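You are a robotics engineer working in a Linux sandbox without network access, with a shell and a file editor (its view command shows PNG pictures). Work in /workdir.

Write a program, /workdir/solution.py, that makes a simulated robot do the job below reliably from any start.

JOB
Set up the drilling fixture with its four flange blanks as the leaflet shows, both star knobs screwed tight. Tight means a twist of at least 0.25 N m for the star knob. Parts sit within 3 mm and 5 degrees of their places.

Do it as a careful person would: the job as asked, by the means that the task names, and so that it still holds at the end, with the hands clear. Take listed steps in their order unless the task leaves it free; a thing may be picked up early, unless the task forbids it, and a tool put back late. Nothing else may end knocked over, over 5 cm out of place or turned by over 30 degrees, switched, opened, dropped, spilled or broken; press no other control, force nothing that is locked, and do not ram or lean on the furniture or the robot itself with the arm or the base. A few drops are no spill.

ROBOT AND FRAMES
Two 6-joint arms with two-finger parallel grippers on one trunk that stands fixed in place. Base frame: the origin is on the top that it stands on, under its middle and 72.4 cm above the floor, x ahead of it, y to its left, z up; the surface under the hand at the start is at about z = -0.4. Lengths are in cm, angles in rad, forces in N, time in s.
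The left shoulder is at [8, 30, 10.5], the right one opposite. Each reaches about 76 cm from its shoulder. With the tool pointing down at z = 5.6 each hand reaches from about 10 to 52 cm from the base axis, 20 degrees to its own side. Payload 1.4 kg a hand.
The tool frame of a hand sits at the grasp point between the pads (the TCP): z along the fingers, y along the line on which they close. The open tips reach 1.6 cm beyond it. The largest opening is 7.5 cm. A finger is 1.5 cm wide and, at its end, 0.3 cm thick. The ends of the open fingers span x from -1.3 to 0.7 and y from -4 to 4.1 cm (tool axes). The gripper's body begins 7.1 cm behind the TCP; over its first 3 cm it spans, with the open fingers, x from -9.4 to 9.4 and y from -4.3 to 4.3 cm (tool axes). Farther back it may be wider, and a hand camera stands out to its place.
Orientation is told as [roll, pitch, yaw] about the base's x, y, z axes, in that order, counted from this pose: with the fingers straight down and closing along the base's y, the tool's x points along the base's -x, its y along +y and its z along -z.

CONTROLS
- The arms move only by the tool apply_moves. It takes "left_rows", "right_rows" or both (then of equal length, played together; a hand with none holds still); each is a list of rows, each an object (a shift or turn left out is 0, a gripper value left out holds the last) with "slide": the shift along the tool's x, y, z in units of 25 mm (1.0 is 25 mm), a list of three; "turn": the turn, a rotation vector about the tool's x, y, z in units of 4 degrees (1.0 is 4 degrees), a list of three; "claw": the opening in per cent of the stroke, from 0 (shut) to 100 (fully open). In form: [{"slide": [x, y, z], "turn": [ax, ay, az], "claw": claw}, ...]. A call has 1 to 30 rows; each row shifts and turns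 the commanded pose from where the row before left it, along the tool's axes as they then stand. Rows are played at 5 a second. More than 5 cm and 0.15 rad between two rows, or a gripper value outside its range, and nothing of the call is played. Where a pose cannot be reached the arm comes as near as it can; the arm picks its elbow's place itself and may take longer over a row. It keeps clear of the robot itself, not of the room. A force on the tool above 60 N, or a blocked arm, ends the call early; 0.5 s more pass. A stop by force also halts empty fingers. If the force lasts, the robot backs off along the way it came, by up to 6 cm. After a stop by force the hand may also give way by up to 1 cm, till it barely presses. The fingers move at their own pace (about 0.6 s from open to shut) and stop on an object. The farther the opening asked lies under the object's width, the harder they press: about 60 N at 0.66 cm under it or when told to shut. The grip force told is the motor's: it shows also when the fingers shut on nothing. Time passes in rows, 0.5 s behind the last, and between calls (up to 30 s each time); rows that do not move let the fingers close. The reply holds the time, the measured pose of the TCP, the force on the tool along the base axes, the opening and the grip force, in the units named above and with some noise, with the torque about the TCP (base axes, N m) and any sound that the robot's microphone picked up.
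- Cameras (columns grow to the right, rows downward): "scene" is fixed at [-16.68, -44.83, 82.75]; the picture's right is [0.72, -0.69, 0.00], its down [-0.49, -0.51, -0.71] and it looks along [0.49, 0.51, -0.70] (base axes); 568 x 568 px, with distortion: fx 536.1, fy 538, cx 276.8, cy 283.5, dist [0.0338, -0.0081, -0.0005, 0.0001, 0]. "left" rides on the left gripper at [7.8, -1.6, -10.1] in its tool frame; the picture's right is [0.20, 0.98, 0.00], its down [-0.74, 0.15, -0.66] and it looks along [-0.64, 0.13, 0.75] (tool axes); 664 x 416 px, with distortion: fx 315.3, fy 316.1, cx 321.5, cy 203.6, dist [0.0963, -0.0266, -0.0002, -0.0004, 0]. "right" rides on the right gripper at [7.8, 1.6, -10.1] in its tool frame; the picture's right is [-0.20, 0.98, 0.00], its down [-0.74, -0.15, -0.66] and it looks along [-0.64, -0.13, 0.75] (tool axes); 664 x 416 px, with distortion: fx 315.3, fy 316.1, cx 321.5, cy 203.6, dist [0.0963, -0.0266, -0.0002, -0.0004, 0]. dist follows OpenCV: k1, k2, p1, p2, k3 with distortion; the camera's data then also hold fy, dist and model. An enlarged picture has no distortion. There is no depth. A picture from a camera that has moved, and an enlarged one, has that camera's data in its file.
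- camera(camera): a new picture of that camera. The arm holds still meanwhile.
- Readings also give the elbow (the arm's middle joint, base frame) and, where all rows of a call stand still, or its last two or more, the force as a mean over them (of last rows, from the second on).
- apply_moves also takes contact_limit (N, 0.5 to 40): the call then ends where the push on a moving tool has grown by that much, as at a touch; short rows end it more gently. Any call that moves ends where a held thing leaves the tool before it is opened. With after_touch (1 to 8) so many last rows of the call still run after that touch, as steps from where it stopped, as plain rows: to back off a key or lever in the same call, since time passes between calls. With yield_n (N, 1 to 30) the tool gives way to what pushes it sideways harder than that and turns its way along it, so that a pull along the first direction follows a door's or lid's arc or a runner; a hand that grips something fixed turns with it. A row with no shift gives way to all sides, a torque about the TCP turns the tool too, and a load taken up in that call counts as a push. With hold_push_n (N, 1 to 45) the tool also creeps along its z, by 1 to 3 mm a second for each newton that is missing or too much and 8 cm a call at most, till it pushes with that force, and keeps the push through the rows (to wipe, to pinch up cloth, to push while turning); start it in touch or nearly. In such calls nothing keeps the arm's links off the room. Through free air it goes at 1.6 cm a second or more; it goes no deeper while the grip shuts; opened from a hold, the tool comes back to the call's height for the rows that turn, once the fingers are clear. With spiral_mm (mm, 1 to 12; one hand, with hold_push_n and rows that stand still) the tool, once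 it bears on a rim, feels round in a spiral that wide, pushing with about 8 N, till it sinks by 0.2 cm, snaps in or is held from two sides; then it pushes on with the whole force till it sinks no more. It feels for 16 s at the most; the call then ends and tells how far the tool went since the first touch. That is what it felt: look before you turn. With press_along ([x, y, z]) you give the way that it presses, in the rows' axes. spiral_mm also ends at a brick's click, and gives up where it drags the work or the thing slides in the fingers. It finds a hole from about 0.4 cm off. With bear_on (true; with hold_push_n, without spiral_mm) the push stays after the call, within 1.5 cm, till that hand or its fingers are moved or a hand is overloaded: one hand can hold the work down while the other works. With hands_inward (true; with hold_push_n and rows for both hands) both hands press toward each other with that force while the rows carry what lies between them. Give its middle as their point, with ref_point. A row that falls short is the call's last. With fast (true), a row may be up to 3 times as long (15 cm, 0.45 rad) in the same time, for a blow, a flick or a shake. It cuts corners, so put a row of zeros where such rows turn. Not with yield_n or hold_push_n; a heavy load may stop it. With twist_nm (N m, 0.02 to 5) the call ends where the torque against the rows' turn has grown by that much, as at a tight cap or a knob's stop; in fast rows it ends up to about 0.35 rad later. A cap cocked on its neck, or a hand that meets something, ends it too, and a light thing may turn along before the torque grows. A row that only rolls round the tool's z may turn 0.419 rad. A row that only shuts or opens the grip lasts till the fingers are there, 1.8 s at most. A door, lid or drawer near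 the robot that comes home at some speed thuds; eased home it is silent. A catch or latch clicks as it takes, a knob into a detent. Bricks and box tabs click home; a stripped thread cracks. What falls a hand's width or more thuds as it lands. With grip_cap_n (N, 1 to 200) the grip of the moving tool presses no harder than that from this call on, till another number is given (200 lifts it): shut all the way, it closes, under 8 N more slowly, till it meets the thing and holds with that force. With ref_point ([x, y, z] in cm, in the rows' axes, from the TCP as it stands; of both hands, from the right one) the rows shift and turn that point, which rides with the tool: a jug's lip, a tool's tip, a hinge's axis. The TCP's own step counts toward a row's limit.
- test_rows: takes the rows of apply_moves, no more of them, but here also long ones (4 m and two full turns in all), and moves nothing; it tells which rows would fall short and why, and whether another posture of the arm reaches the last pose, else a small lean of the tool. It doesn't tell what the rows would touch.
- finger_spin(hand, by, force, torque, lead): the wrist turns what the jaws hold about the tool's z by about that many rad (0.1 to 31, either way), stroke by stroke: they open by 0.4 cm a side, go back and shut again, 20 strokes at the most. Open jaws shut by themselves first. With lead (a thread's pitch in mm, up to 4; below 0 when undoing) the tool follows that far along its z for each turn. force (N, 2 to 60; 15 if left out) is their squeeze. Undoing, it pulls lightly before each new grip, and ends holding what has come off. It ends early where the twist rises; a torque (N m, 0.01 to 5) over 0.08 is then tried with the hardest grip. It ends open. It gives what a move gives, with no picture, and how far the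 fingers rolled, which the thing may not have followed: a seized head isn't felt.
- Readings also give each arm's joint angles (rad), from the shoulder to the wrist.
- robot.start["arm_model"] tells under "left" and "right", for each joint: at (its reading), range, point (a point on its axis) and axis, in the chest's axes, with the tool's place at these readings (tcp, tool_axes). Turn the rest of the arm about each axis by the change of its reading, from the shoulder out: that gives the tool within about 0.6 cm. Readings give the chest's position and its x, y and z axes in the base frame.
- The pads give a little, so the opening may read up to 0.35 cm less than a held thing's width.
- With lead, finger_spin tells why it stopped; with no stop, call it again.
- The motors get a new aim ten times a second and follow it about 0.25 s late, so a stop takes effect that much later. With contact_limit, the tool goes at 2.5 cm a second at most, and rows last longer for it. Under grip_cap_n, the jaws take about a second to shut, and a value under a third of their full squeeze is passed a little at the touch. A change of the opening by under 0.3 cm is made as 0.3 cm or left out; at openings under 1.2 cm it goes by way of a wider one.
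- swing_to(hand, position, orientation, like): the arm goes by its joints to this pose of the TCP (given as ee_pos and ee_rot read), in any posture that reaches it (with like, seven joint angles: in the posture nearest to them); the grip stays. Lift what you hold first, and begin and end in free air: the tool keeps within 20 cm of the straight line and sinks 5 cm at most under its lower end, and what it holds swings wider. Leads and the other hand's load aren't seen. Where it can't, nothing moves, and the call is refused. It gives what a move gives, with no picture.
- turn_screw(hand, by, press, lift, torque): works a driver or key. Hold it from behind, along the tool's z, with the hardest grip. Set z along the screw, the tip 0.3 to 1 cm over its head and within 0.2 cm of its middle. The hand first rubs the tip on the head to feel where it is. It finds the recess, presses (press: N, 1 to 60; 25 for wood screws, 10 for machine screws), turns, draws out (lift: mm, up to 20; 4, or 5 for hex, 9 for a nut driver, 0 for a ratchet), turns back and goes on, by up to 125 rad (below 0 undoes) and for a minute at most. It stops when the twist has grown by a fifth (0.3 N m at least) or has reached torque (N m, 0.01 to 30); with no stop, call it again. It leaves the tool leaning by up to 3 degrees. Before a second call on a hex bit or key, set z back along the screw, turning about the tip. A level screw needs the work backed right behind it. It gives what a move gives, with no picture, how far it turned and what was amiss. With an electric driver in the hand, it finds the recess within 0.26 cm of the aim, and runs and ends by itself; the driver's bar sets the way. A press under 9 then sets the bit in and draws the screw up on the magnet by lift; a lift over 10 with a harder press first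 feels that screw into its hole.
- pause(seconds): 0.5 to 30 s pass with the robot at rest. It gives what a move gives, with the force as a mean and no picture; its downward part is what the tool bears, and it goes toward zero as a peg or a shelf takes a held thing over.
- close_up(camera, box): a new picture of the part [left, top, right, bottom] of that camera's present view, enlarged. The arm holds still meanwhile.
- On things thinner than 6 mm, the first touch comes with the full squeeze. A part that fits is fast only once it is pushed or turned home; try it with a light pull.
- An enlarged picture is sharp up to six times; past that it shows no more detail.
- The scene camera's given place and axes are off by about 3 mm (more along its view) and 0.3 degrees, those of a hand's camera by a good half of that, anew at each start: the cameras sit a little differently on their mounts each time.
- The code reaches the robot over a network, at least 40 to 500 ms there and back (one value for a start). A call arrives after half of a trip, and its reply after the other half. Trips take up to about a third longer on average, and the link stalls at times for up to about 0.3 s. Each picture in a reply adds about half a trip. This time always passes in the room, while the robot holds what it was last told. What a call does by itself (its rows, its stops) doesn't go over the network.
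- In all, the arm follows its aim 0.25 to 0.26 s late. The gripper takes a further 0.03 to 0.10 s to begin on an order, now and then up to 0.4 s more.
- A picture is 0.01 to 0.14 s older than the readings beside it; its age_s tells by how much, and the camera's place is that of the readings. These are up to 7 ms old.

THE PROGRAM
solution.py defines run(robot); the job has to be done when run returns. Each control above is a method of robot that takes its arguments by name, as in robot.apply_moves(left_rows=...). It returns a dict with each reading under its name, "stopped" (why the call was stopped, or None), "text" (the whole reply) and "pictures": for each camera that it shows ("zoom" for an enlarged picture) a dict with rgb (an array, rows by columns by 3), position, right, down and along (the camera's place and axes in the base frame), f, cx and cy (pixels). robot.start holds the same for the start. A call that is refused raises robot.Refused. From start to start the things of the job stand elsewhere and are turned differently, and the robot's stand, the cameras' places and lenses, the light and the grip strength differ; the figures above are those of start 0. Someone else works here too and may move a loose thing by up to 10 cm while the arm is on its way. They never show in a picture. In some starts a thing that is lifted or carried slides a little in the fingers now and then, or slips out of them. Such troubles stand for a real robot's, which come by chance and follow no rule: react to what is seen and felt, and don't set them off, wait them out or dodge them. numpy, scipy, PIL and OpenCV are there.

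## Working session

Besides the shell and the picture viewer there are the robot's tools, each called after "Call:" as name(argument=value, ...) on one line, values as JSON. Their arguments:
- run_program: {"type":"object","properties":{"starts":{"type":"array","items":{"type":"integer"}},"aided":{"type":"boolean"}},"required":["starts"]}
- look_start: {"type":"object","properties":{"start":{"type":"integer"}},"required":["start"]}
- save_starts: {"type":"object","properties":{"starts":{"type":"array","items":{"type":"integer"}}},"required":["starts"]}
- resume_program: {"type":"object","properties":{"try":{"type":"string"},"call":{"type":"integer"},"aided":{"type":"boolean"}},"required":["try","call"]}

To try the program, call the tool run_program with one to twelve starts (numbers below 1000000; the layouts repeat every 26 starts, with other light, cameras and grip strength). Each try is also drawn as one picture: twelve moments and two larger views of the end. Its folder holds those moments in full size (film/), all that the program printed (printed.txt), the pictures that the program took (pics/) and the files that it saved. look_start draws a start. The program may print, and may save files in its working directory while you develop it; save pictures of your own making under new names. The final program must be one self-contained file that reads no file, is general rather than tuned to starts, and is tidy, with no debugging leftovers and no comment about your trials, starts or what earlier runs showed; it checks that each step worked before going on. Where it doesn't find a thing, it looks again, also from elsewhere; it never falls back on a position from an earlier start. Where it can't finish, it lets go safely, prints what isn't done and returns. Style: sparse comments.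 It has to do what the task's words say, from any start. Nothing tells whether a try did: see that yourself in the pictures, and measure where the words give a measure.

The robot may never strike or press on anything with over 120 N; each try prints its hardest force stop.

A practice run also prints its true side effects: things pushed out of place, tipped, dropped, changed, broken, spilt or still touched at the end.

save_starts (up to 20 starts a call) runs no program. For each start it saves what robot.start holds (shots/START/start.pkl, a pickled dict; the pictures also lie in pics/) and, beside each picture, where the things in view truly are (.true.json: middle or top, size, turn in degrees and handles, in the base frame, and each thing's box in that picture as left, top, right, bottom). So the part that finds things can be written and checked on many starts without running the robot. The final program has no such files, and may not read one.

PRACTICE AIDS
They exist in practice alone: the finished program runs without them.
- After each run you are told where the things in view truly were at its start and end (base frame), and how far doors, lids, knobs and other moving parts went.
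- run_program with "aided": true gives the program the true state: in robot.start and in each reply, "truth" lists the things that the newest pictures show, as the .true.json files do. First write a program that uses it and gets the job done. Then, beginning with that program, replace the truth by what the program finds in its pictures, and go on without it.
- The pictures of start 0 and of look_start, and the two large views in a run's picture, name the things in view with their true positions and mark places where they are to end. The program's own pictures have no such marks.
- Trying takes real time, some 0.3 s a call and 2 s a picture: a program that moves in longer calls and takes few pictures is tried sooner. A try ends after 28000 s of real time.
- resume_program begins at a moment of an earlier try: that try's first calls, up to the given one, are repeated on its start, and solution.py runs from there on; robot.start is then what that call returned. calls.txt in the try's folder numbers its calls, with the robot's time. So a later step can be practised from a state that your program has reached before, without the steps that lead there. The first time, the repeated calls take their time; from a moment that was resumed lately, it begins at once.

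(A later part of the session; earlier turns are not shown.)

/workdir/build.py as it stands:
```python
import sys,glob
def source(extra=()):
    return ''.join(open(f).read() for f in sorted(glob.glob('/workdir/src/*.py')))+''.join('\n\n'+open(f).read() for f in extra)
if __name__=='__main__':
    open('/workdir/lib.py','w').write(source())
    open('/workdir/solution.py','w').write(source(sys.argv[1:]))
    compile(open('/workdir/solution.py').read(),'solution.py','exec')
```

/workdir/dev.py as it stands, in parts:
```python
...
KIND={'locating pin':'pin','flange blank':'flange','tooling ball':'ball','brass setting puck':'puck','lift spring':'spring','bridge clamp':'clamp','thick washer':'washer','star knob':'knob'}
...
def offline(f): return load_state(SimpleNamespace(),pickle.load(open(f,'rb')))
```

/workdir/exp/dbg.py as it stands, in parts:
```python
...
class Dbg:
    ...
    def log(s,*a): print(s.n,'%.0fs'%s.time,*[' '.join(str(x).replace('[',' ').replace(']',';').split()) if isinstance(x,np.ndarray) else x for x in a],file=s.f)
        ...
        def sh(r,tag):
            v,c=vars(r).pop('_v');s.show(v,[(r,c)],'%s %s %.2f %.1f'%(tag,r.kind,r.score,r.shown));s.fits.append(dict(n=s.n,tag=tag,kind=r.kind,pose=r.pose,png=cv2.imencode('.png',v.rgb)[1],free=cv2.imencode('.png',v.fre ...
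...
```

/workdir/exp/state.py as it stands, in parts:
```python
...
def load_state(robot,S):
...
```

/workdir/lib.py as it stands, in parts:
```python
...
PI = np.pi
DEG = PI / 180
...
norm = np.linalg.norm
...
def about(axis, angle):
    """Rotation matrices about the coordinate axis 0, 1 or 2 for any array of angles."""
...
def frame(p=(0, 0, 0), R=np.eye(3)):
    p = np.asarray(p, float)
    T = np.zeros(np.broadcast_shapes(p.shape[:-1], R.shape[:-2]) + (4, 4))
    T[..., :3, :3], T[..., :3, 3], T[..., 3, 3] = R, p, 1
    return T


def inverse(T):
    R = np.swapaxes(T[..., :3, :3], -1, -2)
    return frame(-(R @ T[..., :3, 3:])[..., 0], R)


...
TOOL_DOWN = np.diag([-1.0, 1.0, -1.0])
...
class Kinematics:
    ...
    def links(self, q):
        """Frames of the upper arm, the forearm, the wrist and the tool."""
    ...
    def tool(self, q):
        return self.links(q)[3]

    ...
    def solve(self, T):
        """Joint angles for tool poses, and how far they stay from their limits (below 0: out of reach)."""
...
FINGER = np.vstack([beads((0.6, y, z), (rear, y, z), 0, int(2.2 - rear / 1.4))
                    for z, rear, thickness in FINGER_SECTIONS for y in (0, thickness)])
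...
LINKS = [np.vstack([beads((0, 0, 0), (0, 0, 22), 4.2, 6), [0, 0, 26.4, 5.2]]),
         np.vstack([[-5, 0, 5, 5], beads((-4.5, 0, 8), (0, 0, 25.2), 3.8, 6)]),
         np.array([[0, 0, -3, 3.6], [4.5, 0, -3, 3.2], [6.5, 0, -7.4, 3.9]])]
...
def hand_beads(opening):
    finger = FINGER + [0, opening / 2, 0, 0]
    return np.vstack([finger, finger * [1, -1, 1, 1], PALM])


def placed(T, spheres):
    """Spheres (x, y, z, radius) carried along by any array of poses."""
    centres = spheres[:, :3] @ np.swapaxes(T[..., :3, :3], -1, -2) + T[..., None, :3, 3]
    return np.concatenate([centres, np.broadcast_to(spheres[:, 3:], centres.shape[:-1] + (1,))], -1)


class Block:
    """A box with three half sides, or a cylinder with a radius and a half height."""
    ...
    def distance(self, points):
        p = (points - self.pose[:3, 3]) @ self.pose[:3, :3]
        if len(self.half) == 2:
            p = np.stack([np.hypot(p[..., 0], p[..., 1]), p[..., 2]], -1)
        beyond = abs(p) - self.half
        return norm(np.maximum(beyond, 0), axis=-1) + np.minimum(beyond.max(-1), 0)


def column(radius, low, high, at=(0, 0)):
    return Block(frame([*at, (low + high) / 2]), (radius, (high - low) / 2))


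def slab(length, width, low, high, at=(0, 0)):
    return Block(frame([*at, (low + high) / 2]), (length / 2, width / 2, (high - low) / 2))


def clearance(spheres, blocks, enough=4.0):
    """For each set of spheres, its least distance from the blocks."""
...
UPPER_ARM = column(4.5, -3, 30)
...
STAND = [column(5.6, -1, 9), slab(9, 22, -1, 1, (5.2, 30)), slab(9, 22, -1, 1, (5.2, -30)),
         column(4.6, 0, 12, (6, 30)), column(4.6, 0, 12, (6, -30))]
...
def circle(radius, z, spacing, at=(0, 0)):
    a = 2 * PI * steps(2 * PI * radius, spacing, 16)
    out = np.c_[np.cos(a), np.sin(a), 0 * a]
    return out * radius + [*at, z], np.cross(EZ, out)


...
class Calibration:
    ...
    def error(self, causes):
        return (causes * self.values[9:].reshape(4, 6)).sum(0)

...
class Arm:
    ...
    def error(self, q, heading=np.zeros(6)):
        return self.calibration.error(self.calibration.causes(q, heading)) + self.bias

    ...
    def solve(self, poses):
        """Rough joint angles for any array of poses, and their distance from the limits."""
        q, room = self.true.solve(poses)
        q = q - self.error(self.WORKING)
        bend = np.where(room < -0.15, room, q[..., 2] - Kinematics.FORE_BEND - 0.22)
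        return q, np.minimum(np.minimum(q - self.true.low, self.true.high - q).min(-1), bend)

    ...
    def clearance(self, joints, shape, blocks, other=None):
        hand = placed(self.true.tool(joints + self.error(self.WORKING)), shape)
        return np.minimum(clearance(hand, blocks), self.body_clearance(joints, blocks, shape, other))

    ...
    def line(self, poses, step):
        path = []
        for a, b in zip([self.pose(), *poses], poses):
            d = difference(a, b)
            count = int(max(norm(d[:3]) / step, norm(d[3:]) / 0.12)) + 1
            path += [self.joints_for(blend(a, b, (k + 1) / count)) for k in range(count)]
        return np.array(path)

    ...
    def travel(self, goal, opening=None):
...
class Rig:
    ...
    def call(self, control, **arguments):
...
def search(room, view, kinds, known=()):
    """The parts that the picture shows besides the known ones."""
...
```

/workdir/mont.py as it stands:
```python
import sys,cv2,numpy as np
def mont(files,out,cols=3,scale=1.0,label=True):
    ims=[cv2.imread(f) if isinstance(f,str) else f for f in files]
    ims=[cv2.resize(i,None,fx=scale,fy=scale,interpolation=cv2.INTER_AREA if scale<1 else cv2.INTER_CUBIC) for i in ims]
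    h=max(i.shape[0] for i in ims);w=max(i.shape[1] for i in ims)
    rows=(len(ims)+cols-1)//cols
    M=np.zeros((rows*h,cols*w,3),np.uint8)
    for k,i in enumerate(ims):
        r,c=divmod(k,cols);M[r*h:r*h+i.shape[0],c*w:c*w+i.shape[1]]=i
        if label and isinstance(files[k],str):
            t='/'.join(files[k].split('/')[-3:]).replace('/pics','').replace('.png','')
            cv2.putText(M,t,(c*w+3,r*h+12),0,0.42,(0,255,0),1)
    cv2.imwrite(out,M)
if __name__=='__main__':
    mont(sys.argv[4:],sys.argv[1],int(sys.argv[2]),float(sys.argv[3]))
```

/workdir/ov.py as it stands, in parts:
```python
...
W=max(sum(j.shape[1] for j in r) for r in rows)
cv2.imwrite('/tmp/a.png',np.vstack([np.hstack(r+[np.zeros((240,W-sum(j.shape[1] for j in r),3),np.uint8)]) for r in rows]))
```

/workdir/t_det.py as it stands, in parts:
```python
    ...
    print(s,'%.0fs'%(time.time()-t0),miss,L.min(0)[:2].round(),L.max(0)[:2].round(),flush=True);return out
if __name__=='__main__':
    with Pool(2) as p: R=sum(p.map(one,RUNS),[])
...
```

```bash
cd /workdir && grep -v "plate 0" runs/019_start0/log.txt | sed -n '12,75p' | cut -c1-170
```

```text
33 133s   held 0.56 0.73 change 0.3 -0.1 -0.4 0.1 0.1 -0. ; vs plan -0.1 -0.1 -0.7; open 3.1
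33 133s   SEATED pin 0.2 -0.2 -0.5 0.1 -0.2 -0. ; F [4.0, -3.0, 3.1]
37 137s   DONE 0.75 1.00 0.2 0.2 -0.3 -0.1 0.1 0. ;
37 137s PICK pin left 49.7 10.7 1.2; lean 15 w 3.1 price 2.0 -> -7. -4.5 0.5;
38 141s   travel left lag -2. 18. -3. -17. -13. -12.;
39 141s   spot pin 0.80 1.00 moved 0.08 0.18 -0.21; tilt 1 low -0.14
41 144s   spot pin 0.76 1.00 moved -0.04 -0.11 0.1 ; tilt 0 low -0.04
43 148s   settle 0.2 0.1 -0.2 0.1 0. 0. ;
46 152s   held 0.76 0.75 change -0.2 -0. 0.2 0.9 0.2 -0.2; vs plan -0.3 -0. 0.8; open 3.1
47 155s   travel left lag -5. 10. 7. -21. 7. 6.;
48 155s   held 0.61 0.77 change 0.3 0. -0.2 -0.2 0.2 0. ; vs plan -0. -0. 0.6; open 3.1
52 157s   held 0.64 0.78 change 0.1 0. -0.1 0. 0.1 -0. ; vs plan 0.1 -0. 0.5; open 3.1
59 164s   lowered 0.99 0.4 -0.4 5. -0.5 -0.9 -0. ; F [-2.0, -0.8, -1.0]
62 166s   held 0.63 0.78 change -0.1 0. 0.1 0. 0. -0. ; vs plan -0. 0. 0.6; open 3.1
62 166s   SEATED pin 0.3 -0.3 -0. -0. -0.2 0. ; F [2.5, -0.8, 1.2]
66 170s   DONE 0.82 1.00 -0.2 0.2 -0. -0.1 0.1 -0. ;
66 170s PICK pin left 35.8 26.3 1.3; lean 15 w 3.1 price 2.4 -> -7. 4.5 0.5;
67 175s   travel left lag 5. 13. -15. 10. -19. -9.;
68 175s   spot pin 0.77 0.62 moved 0.07 0.18 -0.24; tilt 1 low -0.04
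70 177s   spot pin 0.74 0.63 moved -0.01 -0. 0.02; tilt 1 low -0.02
73 182s   settle 0.2 0.5 -0.4 -0.1 0.1 0.1;
76 186s   held 0.56 0.74 change 0.1 0.1 -0.2 0.1 0.6 -0. ; vs plan -0.3 0.1 0.2; open 3.1
77 190s STOP stopped in row 10 (left hand): the held thing left the tool; the commanded pose is now the measured one
80 194s   travel left lag -4. 9. -12. 1. 1. 1.;
81 194s PICK pin left 13.5 35.5 1.3; lean -30 w 3.1 price 7.8 -> 7. -4.5 0.5;
82 202s TEXT left hand out of reach, approached as far as the arm can: row 13 (row 13: the arm would meet the robot's body; short by 0.9 cm and 0.052 rad)
82 202s PICK pin left 13.5 35.5 1.3; lean -23 w 3.1 price 13.4 -> 7. -4.5 0.5;
84 210s TEXT left hand out of reach, approached as far as the arm can: row 27 (row 27: the arm would meet the robot's body; short by 1.0 cm and 0.035 rad)
84 210s   travel left lag 4. 20. 53. -11. 1. 6.;
85 210s   spot pin 0.81 1.00 moved -0.2 0.04 -0.2 ; tilt 2 low -0.09
86 212s TEXT left hand out of reach, approached as far as the arm can: row 2 (row 2: the arm would meet the robot's body; short by 0.4 cm and 0.0 rad)
86 212s PICK pin left 13.3 35.5 1.1; lean -15 w 3.1 price 17.0 -> 7. -4.5 0.5;
88 220s TEXT left hand out of reach, approached as far as the arm can: row 25 (row 25: the arm would meet the robot's body; short by 1.0 cm and 0.035 rad)
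88 220s   travel left lag 1. 22. 38. -7. 13. -12.;
89 220s   spot pin 0.84 1.00 moved 0.21 -0.09 0.09; tilt 0 low 0.01
91 223s   spot pin 0.83 1.00 moved 0.04 -0. 0.02; tilt 0 low 0.03
93 226s TEXT left hand out of reach, approached as far as the arm can: row 1 (row 1: the arm would meet the robot's body; short by 0.5 cm and 0.017 rad)
95 228s TEXT left hand out of reach, approached as far as the arm can: row 1 (row 1: the arm would meet the robot's body; short by 0.4 cm and 0.035 rad)
96 231s PICK pin left 13.6 35.4 1.2; lean -38 w 3.1 price 19.6 -> 7. -4.5 0.5;
97 233s TEXT left hand out of reach, approached as far as the arm can: row 5 (row 5: the arm would meet the robot's body; short by 0.2 cm and 0.14 rad)
97 233s PICK pin left 13.6 35.4 1.2; lean -38 w 3.1 price 20.1 -> 7. -4.5 0.5;
99 243s TEXT left hand out of reach, approached as far as the arm can: row 28 (row 28: the arm would meet the robot's body; short by 1.2 cm and 0.052 rad)
100 244s   travel left lag 4. 31. 80. -3. -3. 5.;
101 244s   spot pin 0.87 1.00 moved -0.23 0.09 -0.04; tilt 1 low -0.01
102 245s TEXT left hand out of reach, approached as far as the arm can: row 2 (row 2: the arm would meet the robot's body; short by 0.3 cm and 0.017 rad)
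102 245s PICK pin left 13.3 35.5 1.1; lean -15 w 3.1 price 28.1 -> 7. -4.5 0.5;
104 274s TEXT left hand out of reach, approached as far as the arm can: row 27 (row 27: the arm would meet the robot's body; short by 0.5 cm and 0.017 rad)
105 275s   travel left lag -4. 28. 56. -6. 15. -5.;
106 275s   spot pin 0.82 1.00 moved 0.12 -0.05 0.06; tilt 0 low 0.05
108 277s   spot pin 0.82 1.00 moved 0.1 -0.03 0. ; tilt 0 low 0.05
110 280s TEXT left hand out of reach, approached as far as the arm can: row 1 (row 1: the arm would meet the robot's body; short by 0.3 cm and 0.017 rad)
113 286s PICK pin left 13.6 35.4 1.2; lean -23 w 3.1 price 28.8 -> 7. -4.5 0.5;
114 316s TEXT left hand out of reach, approached as far as the arm can: row 26 (row 26: the arm would meet the robot's body; short by 0.4 cm and 0.017 rad)
114 316s PICK pin left 13.6 35.4 1.2; lean -38 w 3.1 price 30.9 -> 7. -4.5 0.5;
116 346s TEXT left hand out of reach, approached as far as the arm can: row 28 (row 28: the arm would meet the robot's body; short by 1.1 cm and 0.035 rad)
117 347s   travel left lag -3. 30. 75. -3. 11. -5.;
118 347s   spot pin 0.91 1.00 moved 0.11 -0.12 0.05; tilt 0 low 0.10
120 350s   spot pin 0.91 1.00 moved 0.01 -0.02 0.02; tilt 0 low 0.11
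125 359s PICK pin left 13.7 35.3 1.3; lean -38 w 3.1 price 35.4 -> 7. -4.5 0.5;
126 389s TEXT left hand out of reach, approached as far as the arm can: row 30 (row 30: the arm would meet the robot's body; short by 0.9 cm and 0.035 rad)
127 390s TEXT left hand out of reach, approached as far as the arm can: row 1 (row 1: the arm would meet the robot's body; short by 1.0 cm and 0.035 rad)
127 390s PICK pin left 13.7 35.3 1.3; lean -38 w 3.1 price 39.3 -> 7. -4.5 0.5;
129 421s TEXT left hand out of reach, approached as far as the arm can: row 30 (row 30: the arm would meet the robot's body; short by 0.8 cm and 0.035 rad)
130 422s TEXT left hand out of reach, approached as far as the arm can: row 1 (row 1: the arm would meet the robot's body; short by 0.9 cm and 0.035 rad)
```

View /workdir/runs/019_start0/film.png

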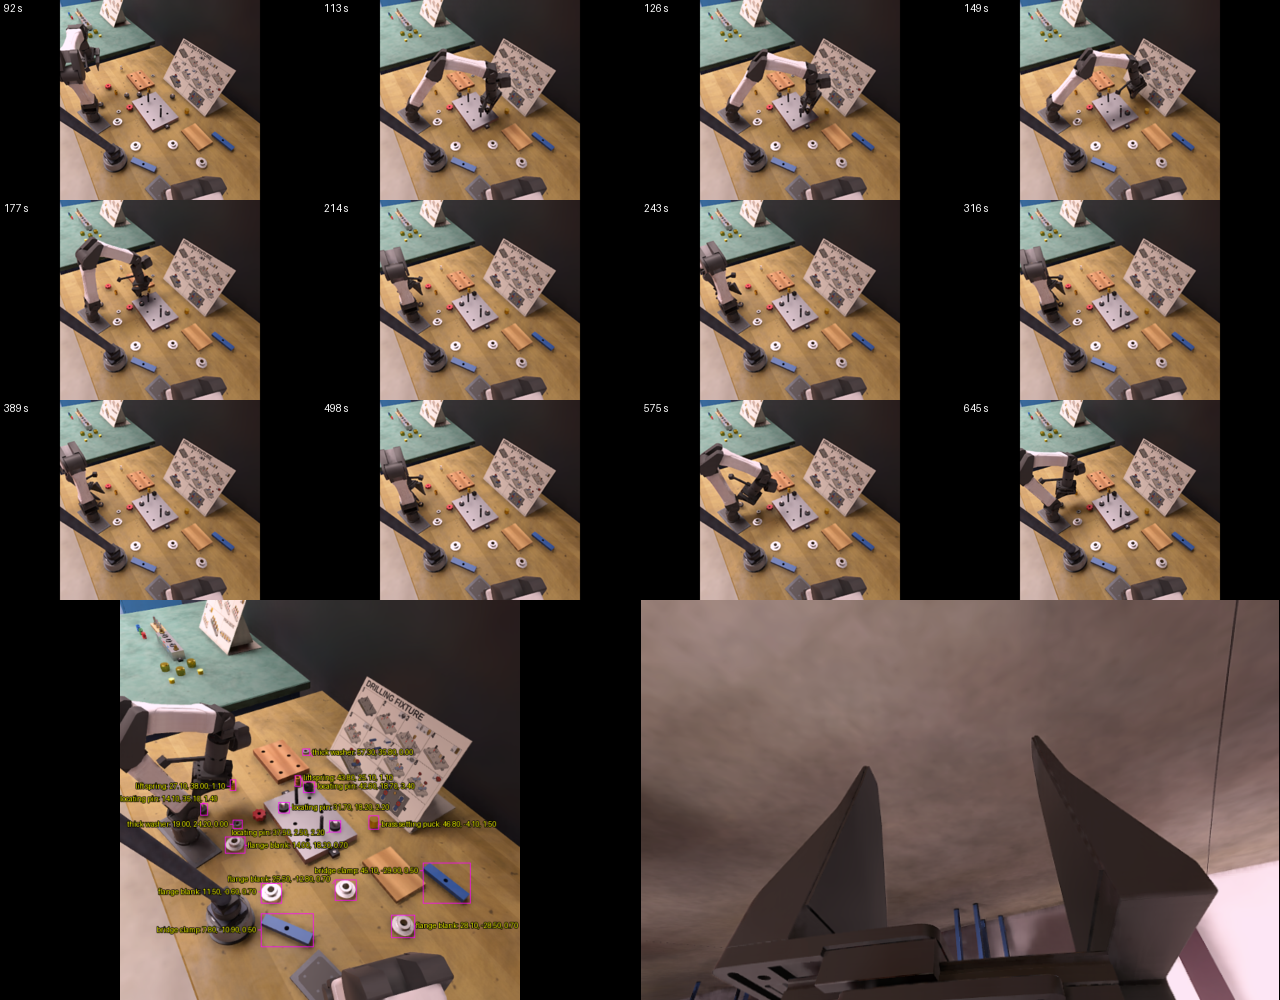

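```bash
cd /workdir && cat > t_a.py <<'E'
from dev import *
import re
M=pickle.load(open('runs/019_start0/moves.pkl','rb'))
T={int(l.split()[0]):re.findall(r'short by ([\d.]+)',l) for l in open('runs/019_start0/log.txt') if 'meet' in l}
rig,s=offline('runs/019_start0/state.pkl');a=rig.arms[0]
print(a.calibration.values[:3],a.error(a.WORKING))
def met(Q,sh=hand_beads(5.1)):
    up,fo,wr,to=a.nominal.links(Q);h=placed(inverse(up)@to,sh);w=placed(inverse(up)@wr,LINKS[2])
    d=UPPER_ARM.distance(h[:,:3])-h[:,3];H=placed(to,sh);d2=STAND[3].distance(H[:,:3])-H[:,3]
    return np.r_[d.min(),clearance(H,STAND[1:3],9.),d2.min(),clearance(w,[UPPER_ARM],9.)].round(1),sh[d.argmin()].round(1),sh[d2.argmin()].round(1),to[:3,3].round(1)
for m in M:
    if 80<m['n']<125: print(m['n']+1,T.get(m['n']+1,''),m['q1'].round(2),*met(m['q1']))
E
python t_a.py | cut -c1-170
```

```text
[-1.46   0.35  -0.386] [ 0.006 -0.001 -0.011 -0.017 -0.006  0.03 ]
82 ['0.9'] [-0.22 -0.13  2.34  1.35  0.27 -0.48] [1.5 6.5 3.3 9. ] [ 0.6 -3.9 -2.6  0. ] [ 0.6 -2.8  1.6  0. ] [16.1 34.2  7.6]
84 ['1.0'] [ 1.18 -0.27  2.37  1.37 -0.23  0.57] [0.5 5.9 2.1 9. ] [ 0.6  3.9 -2.6  0. ] [ 0.6  4.6 -4.1  0. ] [14.8 35.2  8.2]
86 ['0.4'] [ 1.2  -0.26  2.39  1.33 -0.22  0.57] [0.4 5.  2.2 9. ] [ 0.6  3.9 -2.6  0. ] [ 0.6  4.9 -5.1  0. ] [14.6 35.6  7.3]
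88 ['1.0'] [ 0.04 -0.33  2.37  1.34  0.13 -0.57] [-0.   5.9  2.1  9. ] [ 0.6 -3.3 -1.1  0. ] [ 0.6 -4.6 -4.1  0. ] [14.5 35.   7.6]
90  [ 0.04 -0.26  2.48  1.17  0.14 -0.58] [0.1 3.4 2.5 9. ] [ 0.6 -4.9 -5.1  0. ] [ 0.6 -4.9 -5.1  0. ] [14.9 35.1  4.1]
92  [ 0.04 -0.25  2.51  1.12  0.15 -0.58] [0.3 3.  2.5 9. ] [ 0.6 -4.9 -5.1  0. ] [ 0.6 -4.9 -5.1  0. ] [14.9 35.2  3.2]
93 ['0.5'] [ 0.04 -0.24  2.51  1.12  0.14 -0.58] [0.3 2.9 2.4 9. ] [ 0.6 -4.9 -5.1  0. ] [ 0.6 -4.9 -5.1  0. ] [14.8 35.1  3.2]
94  [ 0.04 -0.27  2.51  1.12  0.15 -0.58] [0.4 3.1 2.4 9. ] [ 0.6 -4.9 -5.1  0. ] [ 0.6 -4.9 -5.1  0. ] [15.  35.1  3.3]
95 ['0.4'] [ 0.04 -0.26  2.52  1.12  0.14 -0.58] [0.4 2.8 2.2 9. ] [ 0.6 -4.9 -5.1  0. ] [ 0.6 -4.9 -5.1  0. ] [14.8 35.1  3.2]
96  [ 0.04 -0.36  2.36  1.32  0.15 -0.58] [0.8 6.5 2.8 9. ] [ 0.6 -3.3 -1.1  0. ] [ 0.6 -4.6 -4.1  0. ] [15.5 35.2  7.9]
97 ['0.2'] [-0.31 -0.17  2.4   1.36  0.34 -0.55] [0.6 6.  2.1 9. ] [ 0.6 -4.9 -5.1  0. ] [ 0.6 -4.9 -5.1  0. ] [15.5 35.2  7.8]
99 ['1.2'] [ 1.45 -0.09  2.4   1.39 -0.36  0.5 ] [0.3 5.5 1.9 9. ] [ 0.6  4.9 -5.1  0. ] [ 0.6  4.9 -5.1  0. ] [14.6 35.8  7.9]
102 ['0.3'] [ 1.45 -0.07  2.4   1.36 -0.36  0.49] [0.5 5.2 2.1 9. ] [ 0.6  4.9 -5.1  0. ] [ 0.6  4.9 -5.1  0. ] [14.6 36.1  7.4]
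104 ['0.5'] [ 0.05 -0.32  2.37  1.34  0.13 -0.58] [0.  6.  2.2 9. ] [ 0.6 -3.3 -1.1  0. ] [ 0.6 -4.6 -4.1  0. ] [14.6 35.   7.7]
107  [ 0.05 -0.26  2.48  1.17  0.14 -0.58] [0.1 3.3 2.4 9. ] [ 0.6 -4.9 -5.1  0. ] [ 0.6 -4.9 -5.1  0. ] [14.8 35.1  4.2]
109  [ 0.04 -0.25  2.5   1.12  0.15 -0.58] [0.3 3.1 2.6 9. ] [ 0.6 -4.9 -5.1  0. ] [ 0.6 -4.9 -5.1  0. ] [15.  35.2  3.3]
110 ['0.3'] [ 0.04 -0.24  2.5   1.13  0.14 -0.58] [0.2 3.  2.5 9. ] [ 0.6 -4.9 -5.1  0. ] [ 0.6 -4.9 -5.1  0. ] [15.  35.1  3.3]
111  [ 0.04 -0.24  2.5   1.13  0.14 -0.58] [0.3 3.  2.5 9. ] [ 0.6 -4.9 -5.1  0. ] [ 0.6 -4.9 -5.1  0. ] [15.  35.1  3.3]
112  [ 0.04 -0.24  2.5   1.12  0.14 -0.58] [0.3 3.  2.6 9. ] [ 0.6 -4.9 -5.1  0. ] [ 0.6 -4.9 -5.1  0. ] [15.  35.1  3.2]
113  [ 0.04 -0.35  2.35  1.33  0.15 -0.58] [0.9 6.6 2.9 9. ] [ 0.6 -3.3 -1.1  0. ] [ 0.6 -4.6 -4.1  0. ] [15.5 35.2  8.1]
114 ['0.4'] [ 1.15 -0.26  2.39  1.37 -0.29  0.57] [0.5 6.3 2.  9. ] [ 0.6  4.6 -4.1  0. ] [ 0.6  4.6 -4.1  0. ] [15.7 34.2  8.2]
116 ['1.1'] [-0.42 -0.08  2.4   1.39  0.36 -0.54] [0.5 6.1 2.1 9. ] [ 0.6 -4.9 -5.1  0. ] [ 0.6 -4.9 -5.1  0. ] [15.6 34.5  7.9]
119  [-0.42  0.01  2.47  1.22  0.37 -0.54] [0.5 3.9 2.2 9. ] [ 0.6 -4.9 -5.1  0. ] [ 0.6 -4.9 -5.1  0. ] [15.8 34.4  4.5]
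121  [-0.43  0.04  2.49  1.18  0.37 -0.55] [0.6 3.5 2.2 9. ] [ 0.6 -4.9 -5.1  0. ] [ 0.6 -4.9 -5.1  0. ] [15.9 34.4  3.7]
122  [-0.43  0.05  2.49  1.17  0.37 -0.55] [0.6 3.4 2.2 9. ] [ 0.6 -4.9 -5.1  0. ] [ 0.6 -4.9 -5.1  0. ] [15.8 34.5  3.6]
123  [-0.42  0.05  2.49  1.17  0.37 -0.55] [0.7 3.4 2.3 9. ] [ 0.6 -4.9 -5.1  0. ] [ 0.6 -4.9 -5.1  0. ] [15.9 34.4  3.5]
124  [-0.43  0.05  2.49  1.17  0.37 -0.55] [0.7 3.4 2.3 9. ] [ 0.6 -4.9 -5.1  0. ] [ 0.6 -4.9 -5.1  0. ] [16.  34.4  3.5]
125  [-0.42 -0.1   2.37  1.39  0.37 -0.55] [1.1 7.  2.7 9. ] [ 0.6 -4.9 -5.1  0. ] [ 0.6 -4.6 -4.1  0. ] [16.5 34.2  8.4]
```

```bash
cd /workdir && cat > t_a.py <<'E'
from dev import *
for n in range(26):
    T={}
    for f in glob.glob(f'shots/{n}/pics/*.true.json'):
        J=json.load(open(f));J=J if isinstance(J,list) else J.get('things',J)
        for t in J:
            if t['name'] in KIND: T[tuple(t['centre'])]=t
    o=[]
    for c,t in T.items():
        r=np.hypot(c[0]-6,abs(c[1])-30);p=np.hypot(c[0],c[1])
        if r<15 or r>52 or p<12 or c[0]<4: o.append('%s(%.0f,%.0f)r%.0f%s'%(KIND[t['name']][:2],c[0],c[1],r,'T%d'%t['tilt'] if t.get('tilt',0)>15 else ''))
    print(n,*o)
E
python t_a.py
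```

```text
0 fl(12,-1)r30 fl(14,18)r14 pi(14,35)r10 wa(19,24)r14
1 fl(18,-35)r13 sp(16,23)r12 sp(12,-1)r29
2 sp(62,25)r56
3 fl(14,-24)r10
4 cl(9,-3)r27
5 sp(59,6)r58 wa(51,2)r53
6 cl(70,-45)r66
7 sp(12,16)r15 wa(54,-9)r52
8 fl(5,-16)r14 cl(11,-2)r28 wa(59,39)r53
9 fl(-1,-18)r14 ba(58,21)r53 sp(58,27)r53
10 ba(11,0)r30
11 fl(15,-30)r9 sp(10,-16)r14 cl(59,-56)r59
12 pi(5,-8)r22 sp(11,-17)r14 sp(52,-2)r54
13 fl(1,12)r19 ba(72,21)r66T96 pu(61,35)r55
14 fl(12,-42)r13 cl(57,-58)r58
15 fl(17,-28)r11 pi(57,3)r58 sp(57,12)r54 cl(60,-50)r57
16 pi(60,46)r56 sp(13,33)r8 cl(16,22)r12
17 pu(53,-7)r52 cl(57,-52)r56
18 pi(54,-4)r55 cl(65,-43)r60 sp(6,8)r22 wa(54,3)r56
19 pi(50,3)r52 pi(66,42)r61 fl(3,-14)r17 pi(56,14)r52 ba(54,6)r54 pu(61,19)r56
20 fl(53,-60)r56
21 pi(66,40)r61 sp(68,45)r64 wa(58,51)r56
22 cl(50,-63)r55 wa(17,-29)r11
23 fl(20,-35)r15 fl(63,-41)r58
24 fl(16,26)r11 fl(8,8)r22 fl(1,-11)r20 ba(62,36)r56 wa(64,43)r60 cl(-9,18)r19 wa(60,46)r57
25 fl(48,-62)r52 sp(20,-32)r14
```

```bash
cd /workdir && cat > exp/e9.py <<'E'
def run(robot):
    cv2.setNumThreads(1)
    rig,survey=load_state(robot,pickle.load(open('/workdir/runs/012_start0/state.pkl','rb')));room=rig.room;log=[]
    a=rig.arms[0];rng=np.random.default_rng(2)
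    for op,count in ((4.1,700),(7.5,250)):
        a.travel(np.array([0,.1,1.7,1.1,0,0]),op)
        N=200000
        P=np.c_[rng.uniform(4,28,N),rng.uniform(14,46,N),rng.uniform(.5,10,N)]
        pi,sw,ro=rng.uniform([-.7,-.7,-2],[.8,.7,2],(N,3)).T
        T=frame(P,about(1,pi)@about(0,sw)@about(2,ro)@TOOL_DOWN);Q,rm=a.nominal.solve(T);Q=Q[(rm>.06)&(abs(T[:,2,1])<.2)];Q[:,0]=rng.uniform(-.9,.9,len(Q))
        up,fo,wr,to=a.nominal.links(Q);sh=hand_beads(op)
        g=np.minimum(clearance(placed(inverse(up)@to,sh),[UPPER_ARM],9.),clearance(placed(to,sh),STAND[1:],9.)-1)
        Q=Q[(g>-.7)&(g<2.2)&(norm(to[:,:2,3]-[6,30],axis=1)<15)][:count]
        for q in Q:
            T=a.nominal.tool(np.vstack([np.linspace(a.command,q+[0,.3,-.4,0,0,0],5),q]))
            r=rig.call('test_rows',left_rows=[{'slide':(d[:3]/2.5).tolist(),'turn':(d[3:]/DEG/4).tolist()} for d in map(difference,T,T[1:])]);log.append((q,r['text'],op))
    pickle.dump(log,open('log.pkl','wb'));print(len(log),a.opening)
E
python build.py exp/state.py exp/e9.py
```

```text
(no output)
```

Call:
resume_program(try="012_start0", call=41)

```text
start 0: the program ran to its end; ended at 225 s after 952 calls; force stops 0; side effects: none; picture: runs/020_start0/film.png
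truly, at the start (base frame, cm): locating pin middle [50.4, 10.5, 1.4], turned 160.0 degrees; flange blank middle [11.5, -0.6, 0.7], turned 161.0 degrees; locating pin middle [30.3, 31.0, 1.4], turned -128.0 degrees; flange blank middle [28.1, -28.5, 0.7], turned 54.0 degrees; locating pin middle [36.5, 26.2, 1.4], turned -31.0 degrees; flange blank middle [14.0, 18.2, 0.7], turned 75.0 degrees; locating pin middle [14.1, 35.1, 1.4], turned 143.0 degrees; flange blank middle [25.5, -12.8, 0.7], turned -48.0 degrees; tooling ball middle [44.4, 55.7, 2.2], turned 151.0 degrees; brass setting puck middle [46.8, -4.1, 1.5], turned -139.0 degrees; lift spring middle [43.8, 25.1, 1.1], turned -43.0 degrees; bridge clamp middle [45.1, -29.0, 0.5], turned 86.0 degrees; thick washer middle [57.3, 35.8, 0.0], turned -159.0 degrees; lift spring middle [27.1, 38.0, 1.1], turned 179.0 degrees; bridge clamp middle [7.8, -10.9, 0.5], turned 112.0 degrees; thick washer middle [19.0, 24.2, 0.0], turned 125.0 degrees
truly, at the end (base frame, cm): locating pin middle [50.4, 10.5, 1.4], turned 160.0 degrees; flange blank middle [11.5, -0.6, 0.7], turned 161.0 degrees; locating pin middle [30.3, 31.0, 1.4], turned -128.0 degrees; flange blank middle [28.1, -28.5, 0.7], turned 54.0 degrees; locating pin middle [36.5, 26.2, 1.4], turned -31.0 degrees; flange blank middle [14.0, 18.2, 0.7], turned 75.0 degrees; locating pin middle [14.1, 35.1, 1.4], turned 143.0 degrees; flange blank middle [25.5, -12.8, 0.7], turned -48.0 degrees; tooling ball middle [44.4, 55.7, 2.2], turned 151.0 degrees; brass setting puck middle [46.8, -4.1, 1.5], turned -139.0 degrees; lift spring middle [43.8, 25.1, 1.1], turned -43.0 degrees; bridge clamp middle [45.1, -29.0, 0.5], turned 86.0 degrees; thick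 washer middle [57.3, 35.8, 0.0], turned -159.0 degrees; lift spring middle [27.1, 38.0, 1.1], turned 179.0 degrees; bridge clamp middle [7.8, -10.9, 0.5], turned 112.0 degrees; thick washer middle [19.0, 24.2, 0.0], turned 125.0 degrees
950 7.49
```

```bash
cd /workdir && cat > t_self.py <<'E'
from dev import *
import re,collections
from scipy.optimize import minimize
L=pickle.load(open('runs/020_start0/log.pkl','rb'))
rig,s=offline('runs/012_start0/state.pkl');a=rig.arms[0]
L=[l for l in L if 'every' in l[1] or re.search(r'short: row 5 \(.*body',l[1])]
Q=np.array([l[0] for l in L]);bad=np.array(['every' not in l[1] for l in L]);op=np.array([l[2] for l in L]);short=np.array([float((re.findall(r'short by ([\d.]+)',l[1])+[0])[0]) for l in L])
up,fo,wr,to=a.nominal.links(Q)
if __name__=='__main__':
  print(len(L),bad.sum(),np.sort(short[bad])[:20])
  ims=[]
  for o in (4.1,7.5):
   for use in (o,7.5 if o<5 else 4.1):
    k=op==o;sh=hand_beads(use);nf=2*len(FINGER)
    yaw=frame([6,30,0],about(2,Q[k,0]))
    f1=clearance(placed(to[k],sh[:nf]),STAND[3:4],9.);f2=clearance(placed(inverse(up[k])@to[k],sh[nf:]),[UPPER_ARM],9.);f3=clearance(placed(to[k],sh[:nf]),STAND[1:2],9.)
    im=np.full((400,400,3),255,np.uint8)
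    for g in range(-1,8): cv2.line(im,(50*(g+1),0),(50*(g+1),400),(200,)*3);cv2.line(im,(0,50*(g+1)),(400,50*(g+1)),(200,)*3);cv2.putText(im,str(g),(50*(g+1),10),0,.4,0);cv2.putText(im,str(g),(0,50*(g+1)),0,.4,0)
    for x,y,z,b in zip(f1,f2,f3,bad[k]):
        cv2.circle(im,(int(50*(x+1)),int(50*(y+1))),3,(0,0,255) if b else (0,160,0),-1 if z>2 else 1)
    ims.append(im)
  cv2.imwrite('/tmp/a.png',np.hstack(ims))
E
python t_self.py
```

```text
950 188 [0.3 0.3 0.3 0.3 0.3 0.3 0.3 0.3 0.3 0.3 0.3 0.3 0.4 0.4 0.4 0.4 0.4 0.4 0.4 0.4]
```

View /tmp/a.png

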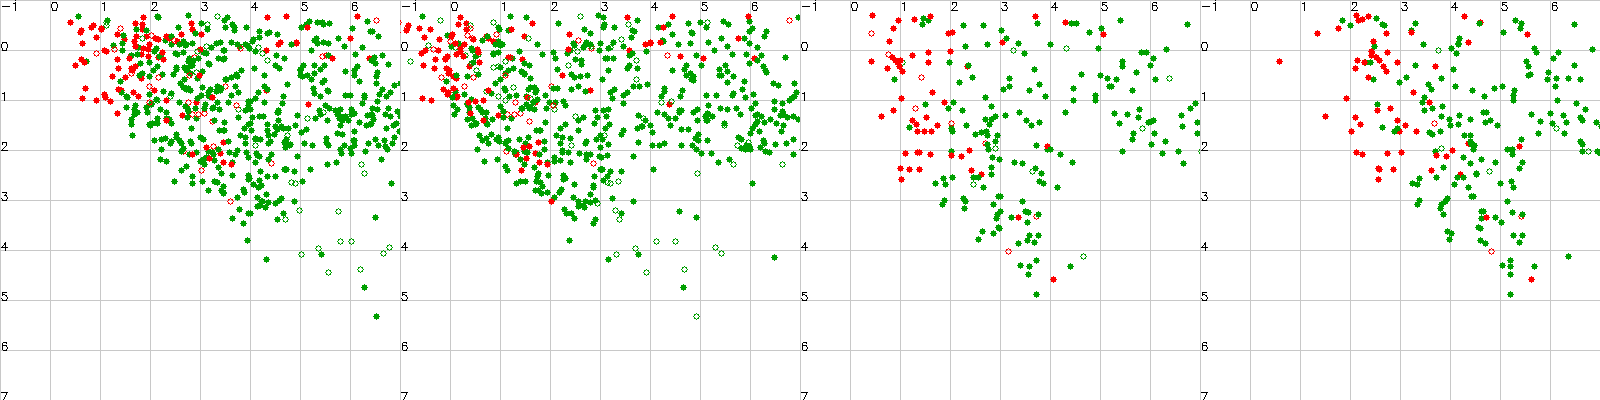

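```bash
cd /workdir && cat > t_self2.py <<'E'
from t_self import *
from scipy.optimize import least_squares
nf=2*len(FINGER);SH=np.array([hand_beads(o) for o in op])
def pl(T): return SH[...,:3]@np.swapaxes(T[:,:3,:3],1,2)+T[:,None,:3,3]
B=frame([6,30,0]);Pb=pl(inverse(B)@to);Py=pl(inverse(B@frame(R=about(2,Q[:,0])))@to);Pu=pl(inverse(up)@to)
grp=np.r_[[0]*nf,[1]*12,[2]*3,[3]*3,[4]*2]
names='plateX plateY plateZ boxX boxY boxZ yawR yawTop shR shW upX upY yx yy palm brk cam'.split()
x0=np.array([4.5,11,2,4,4,6,4.,9,4.5,5,3.5,4,4,4,0,0,0])
def parts(x):
    r=SH[...,3]+np.array([0,x[14],0,x[15],x[16]])[grp]
    return np.array([slab(2*x[0],2*x[1],-5,x[2]).distance(Pb),slab(2*x[3],2*x[4],-5,x[5]).distance(Pb),column(x[6],0,x[7]).distance(Pb),
       Block(frame(R=about(0,PI/2)),(x[8],x[9])).distance(Pu),slab(2*x[10],2*x[11],0,30).distance(Pu),slab(2*x[12],2*x[13],5,10.5).distance(Py)])-r
def res(x):
    g=parts(x).min((0,2));return np.r_[np.where(bad,(np.maximum(g+.25+.1*short,0)+np.minimum(g+short+.2,0)),np.minimum(g+.15,0)),.05*(x-x0)]
best=None;rng=np.random.default_rng(0)
for t in range(7):
    r=least_squares(res,x0+np.r_[rng.normal(.7,.6,14),0,0,0],loss='soft_l1',f_scale=.3,max_nfev=25)
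    if best is None or r.cost<best.cost: best=r
x=best.x;print(best.cost,dict(zip(names,x.round(1).tolist())))
P=parts(x);g=P.min((0,2));print('bad gaps',np.sort(g[bad])[-20:].round(1));print('good gaps',np.sort(g[~bad])[:20].round(1))
print(collections.Counter((int(P[:,k].min(1).argmin()),int(grp[P[:,k].min(0).argmin()])) for k in np.flatnonzero(bad)))
for k in np.flatnonzero(bad&(g>.2)): print(g[k].round(1),short[k],op[k],Q[k].round(2),to[k,:3,3].round(1),P[:,k].min(1).round(1))
M=pickle.load(open('runs/019_start0/moves.pkl','rb'));Q=np.array([m['q1'] for m in M if m['n']+1 in(82,84,86,88,93,95,97,99,102,104,110,114,116)]);SH=np.array([hand_beads(5.1)]*len(Q))
up,fo,wr,to=a.nominal.links(Q);Pb=pl(inverse(B)@to);Py=pl(inverse(B@frame(R=about(2,Q[:,0])))@to);Pu=pl(inverse(up)@to);print(parts(x).min((0,2)).round(1),parts(x).min(2).argmin(0))
E
time python t_self2.py
```

```text
5.150982921956718 {'plateX': 4.6, 'plateY': 9.4, 'plateZ': 6.3, 'boxX': 4.0, 'boxY': 4.0, 'boxZ': 6.0, 'yawR': 4.0, 'yawTop': 9.0, 'shR': 4.4, 'shW': 3.3, 'upX': 4.1, 'upY': 2.6, 'yx': 3.5, 'yy': 5.5, 'palm': 0.2, 'brk': 0.7, 'cam': -0.3}
bad gaps [0.  0.1 0.1 0.2 0.2 0.2 0.2 0.2 0.2 0.3 0.3 0.3 0.3 0.3 0.4 0.4 0.4 0.6 0.6 0.6]
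good gaps [-0.8 -0.8 -0.8 -0.8 -0.6 -0.6 -0.6 -0.6 -0.5 -0.5 -0.5 -0.5 -0.5 -0.5 -0.5 -0.5 -0.5 -0.5 -0.5 -0.5]
Counter({(0, 0): 74, (3, 0): 50, (3, 1): 24, (4, 4): 20, (3, 4): 8, (0, 4): 6, (3, 3): 4, (5, 4): 1, (0, 3): 1})
0.2 0.5 4.1 [ 0.52 -0.3   2.37  1.07 -0.15 -0.42] [19.  36.6  5.1] [7.  7.9 5.5 0.8 0.2 4.3]
0.3 1.1 4.1 [ 0.33 -0.33  2.42  1.23 -0.04 -0.52] [14.5 34.6  5.5] [2.7 3.3 3.6 1.2 0.3 4.2]
0.3 0.5 4.1 [ 0.27 -0.56  2.57  1.11  0.12  0.9 ] [16.5 31.4  3.6] [2.5 3.1 2.5 0.3 1.6 2.2]
0.2 1.2 4.1 [ 0.4  -0.18  2.51  1.07  0.33 -0.42] [12.1 40.3  3.2] [0.2 3.  4.4 0.7 1.1 3.5]
0.4 0.5 4.1 [ 0.23 -0.69  2.55  1.12 -0.15 -0.79] [16.7 33.2  5.1] [3.5 4.2 3.  0.4 1.1 1.9]
0.3 0.3 4.1 [ 0.44 -0.13  2.34  1.11 -0.19 -0.07] [19.4 33.2  4.3] [7.1 7.9 5.8 1.4 0.3 4.8]
0.2 0.3 4.1 [-0.83 -0.56  2.32  1.15 -0.22 -0.31] [14.  17.8  9.9] [4.4 9.5 7.4 1.8 0.2 5.7]
0.4 0.4 4.1 [-0.66 -0.16  2.38  1.    0.08 -0.27] [19.2 23.   3.1] [5.1 7.4 5.  0.8 0.4 4.1]
0.3 0.4 4.1 [ 0.15 -0.59  2.5   1.19 -0.13 -0.96] [16.6 33.   5.5] [3.5 4.1 3.1 0.3 1.4 3.2]
0.4 0.6 7.5 [ 0.85 -0.21  2.57  1.08 -0.4   0.47] [17.3 30.3  3.3] [0.4 1.  1.5 0.5 1.5 1.8]
0.3 0.4 7.5 [ 0.43 -0.32  2.53  1.1  -0.24  0.66] [17.7 28.1  3.8] [2.2 2.8 2.4 0.3 2.2 2.8]
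0.6 0.6 7.5 [-0.05  0.13  2.45  1.05  0.25 -0.4 ] [15.6 35.2  0.7] [1.9 2.5 2.9 0.6 0.6 3.4]
0.6 1.4 7.5 [-0.68 -0.64  2.62  1.01 -0.05 -0.92] [17.2 24.5  3.1] [0.6 1.3 2.2 0.7 2.3 2.2]
0.6 0.8 7.5 [ 0.   -0.36  2.61  1.02 -0.19  0.61] [15.1 24.5  1.9] [1.1 1.7 1.6 0.6 1.2 1.8]
[ 1.1 -0.1  0.1  0.3  1.   0.9 -0.2 -0.4 -0.3  0.4  1.1 -0.1 -0.1] [3 3 3 3 3 3 3 3 3 3 3 3 3]
real	3m1.922s
user	2m59.219s
sys	0m11.149s
```

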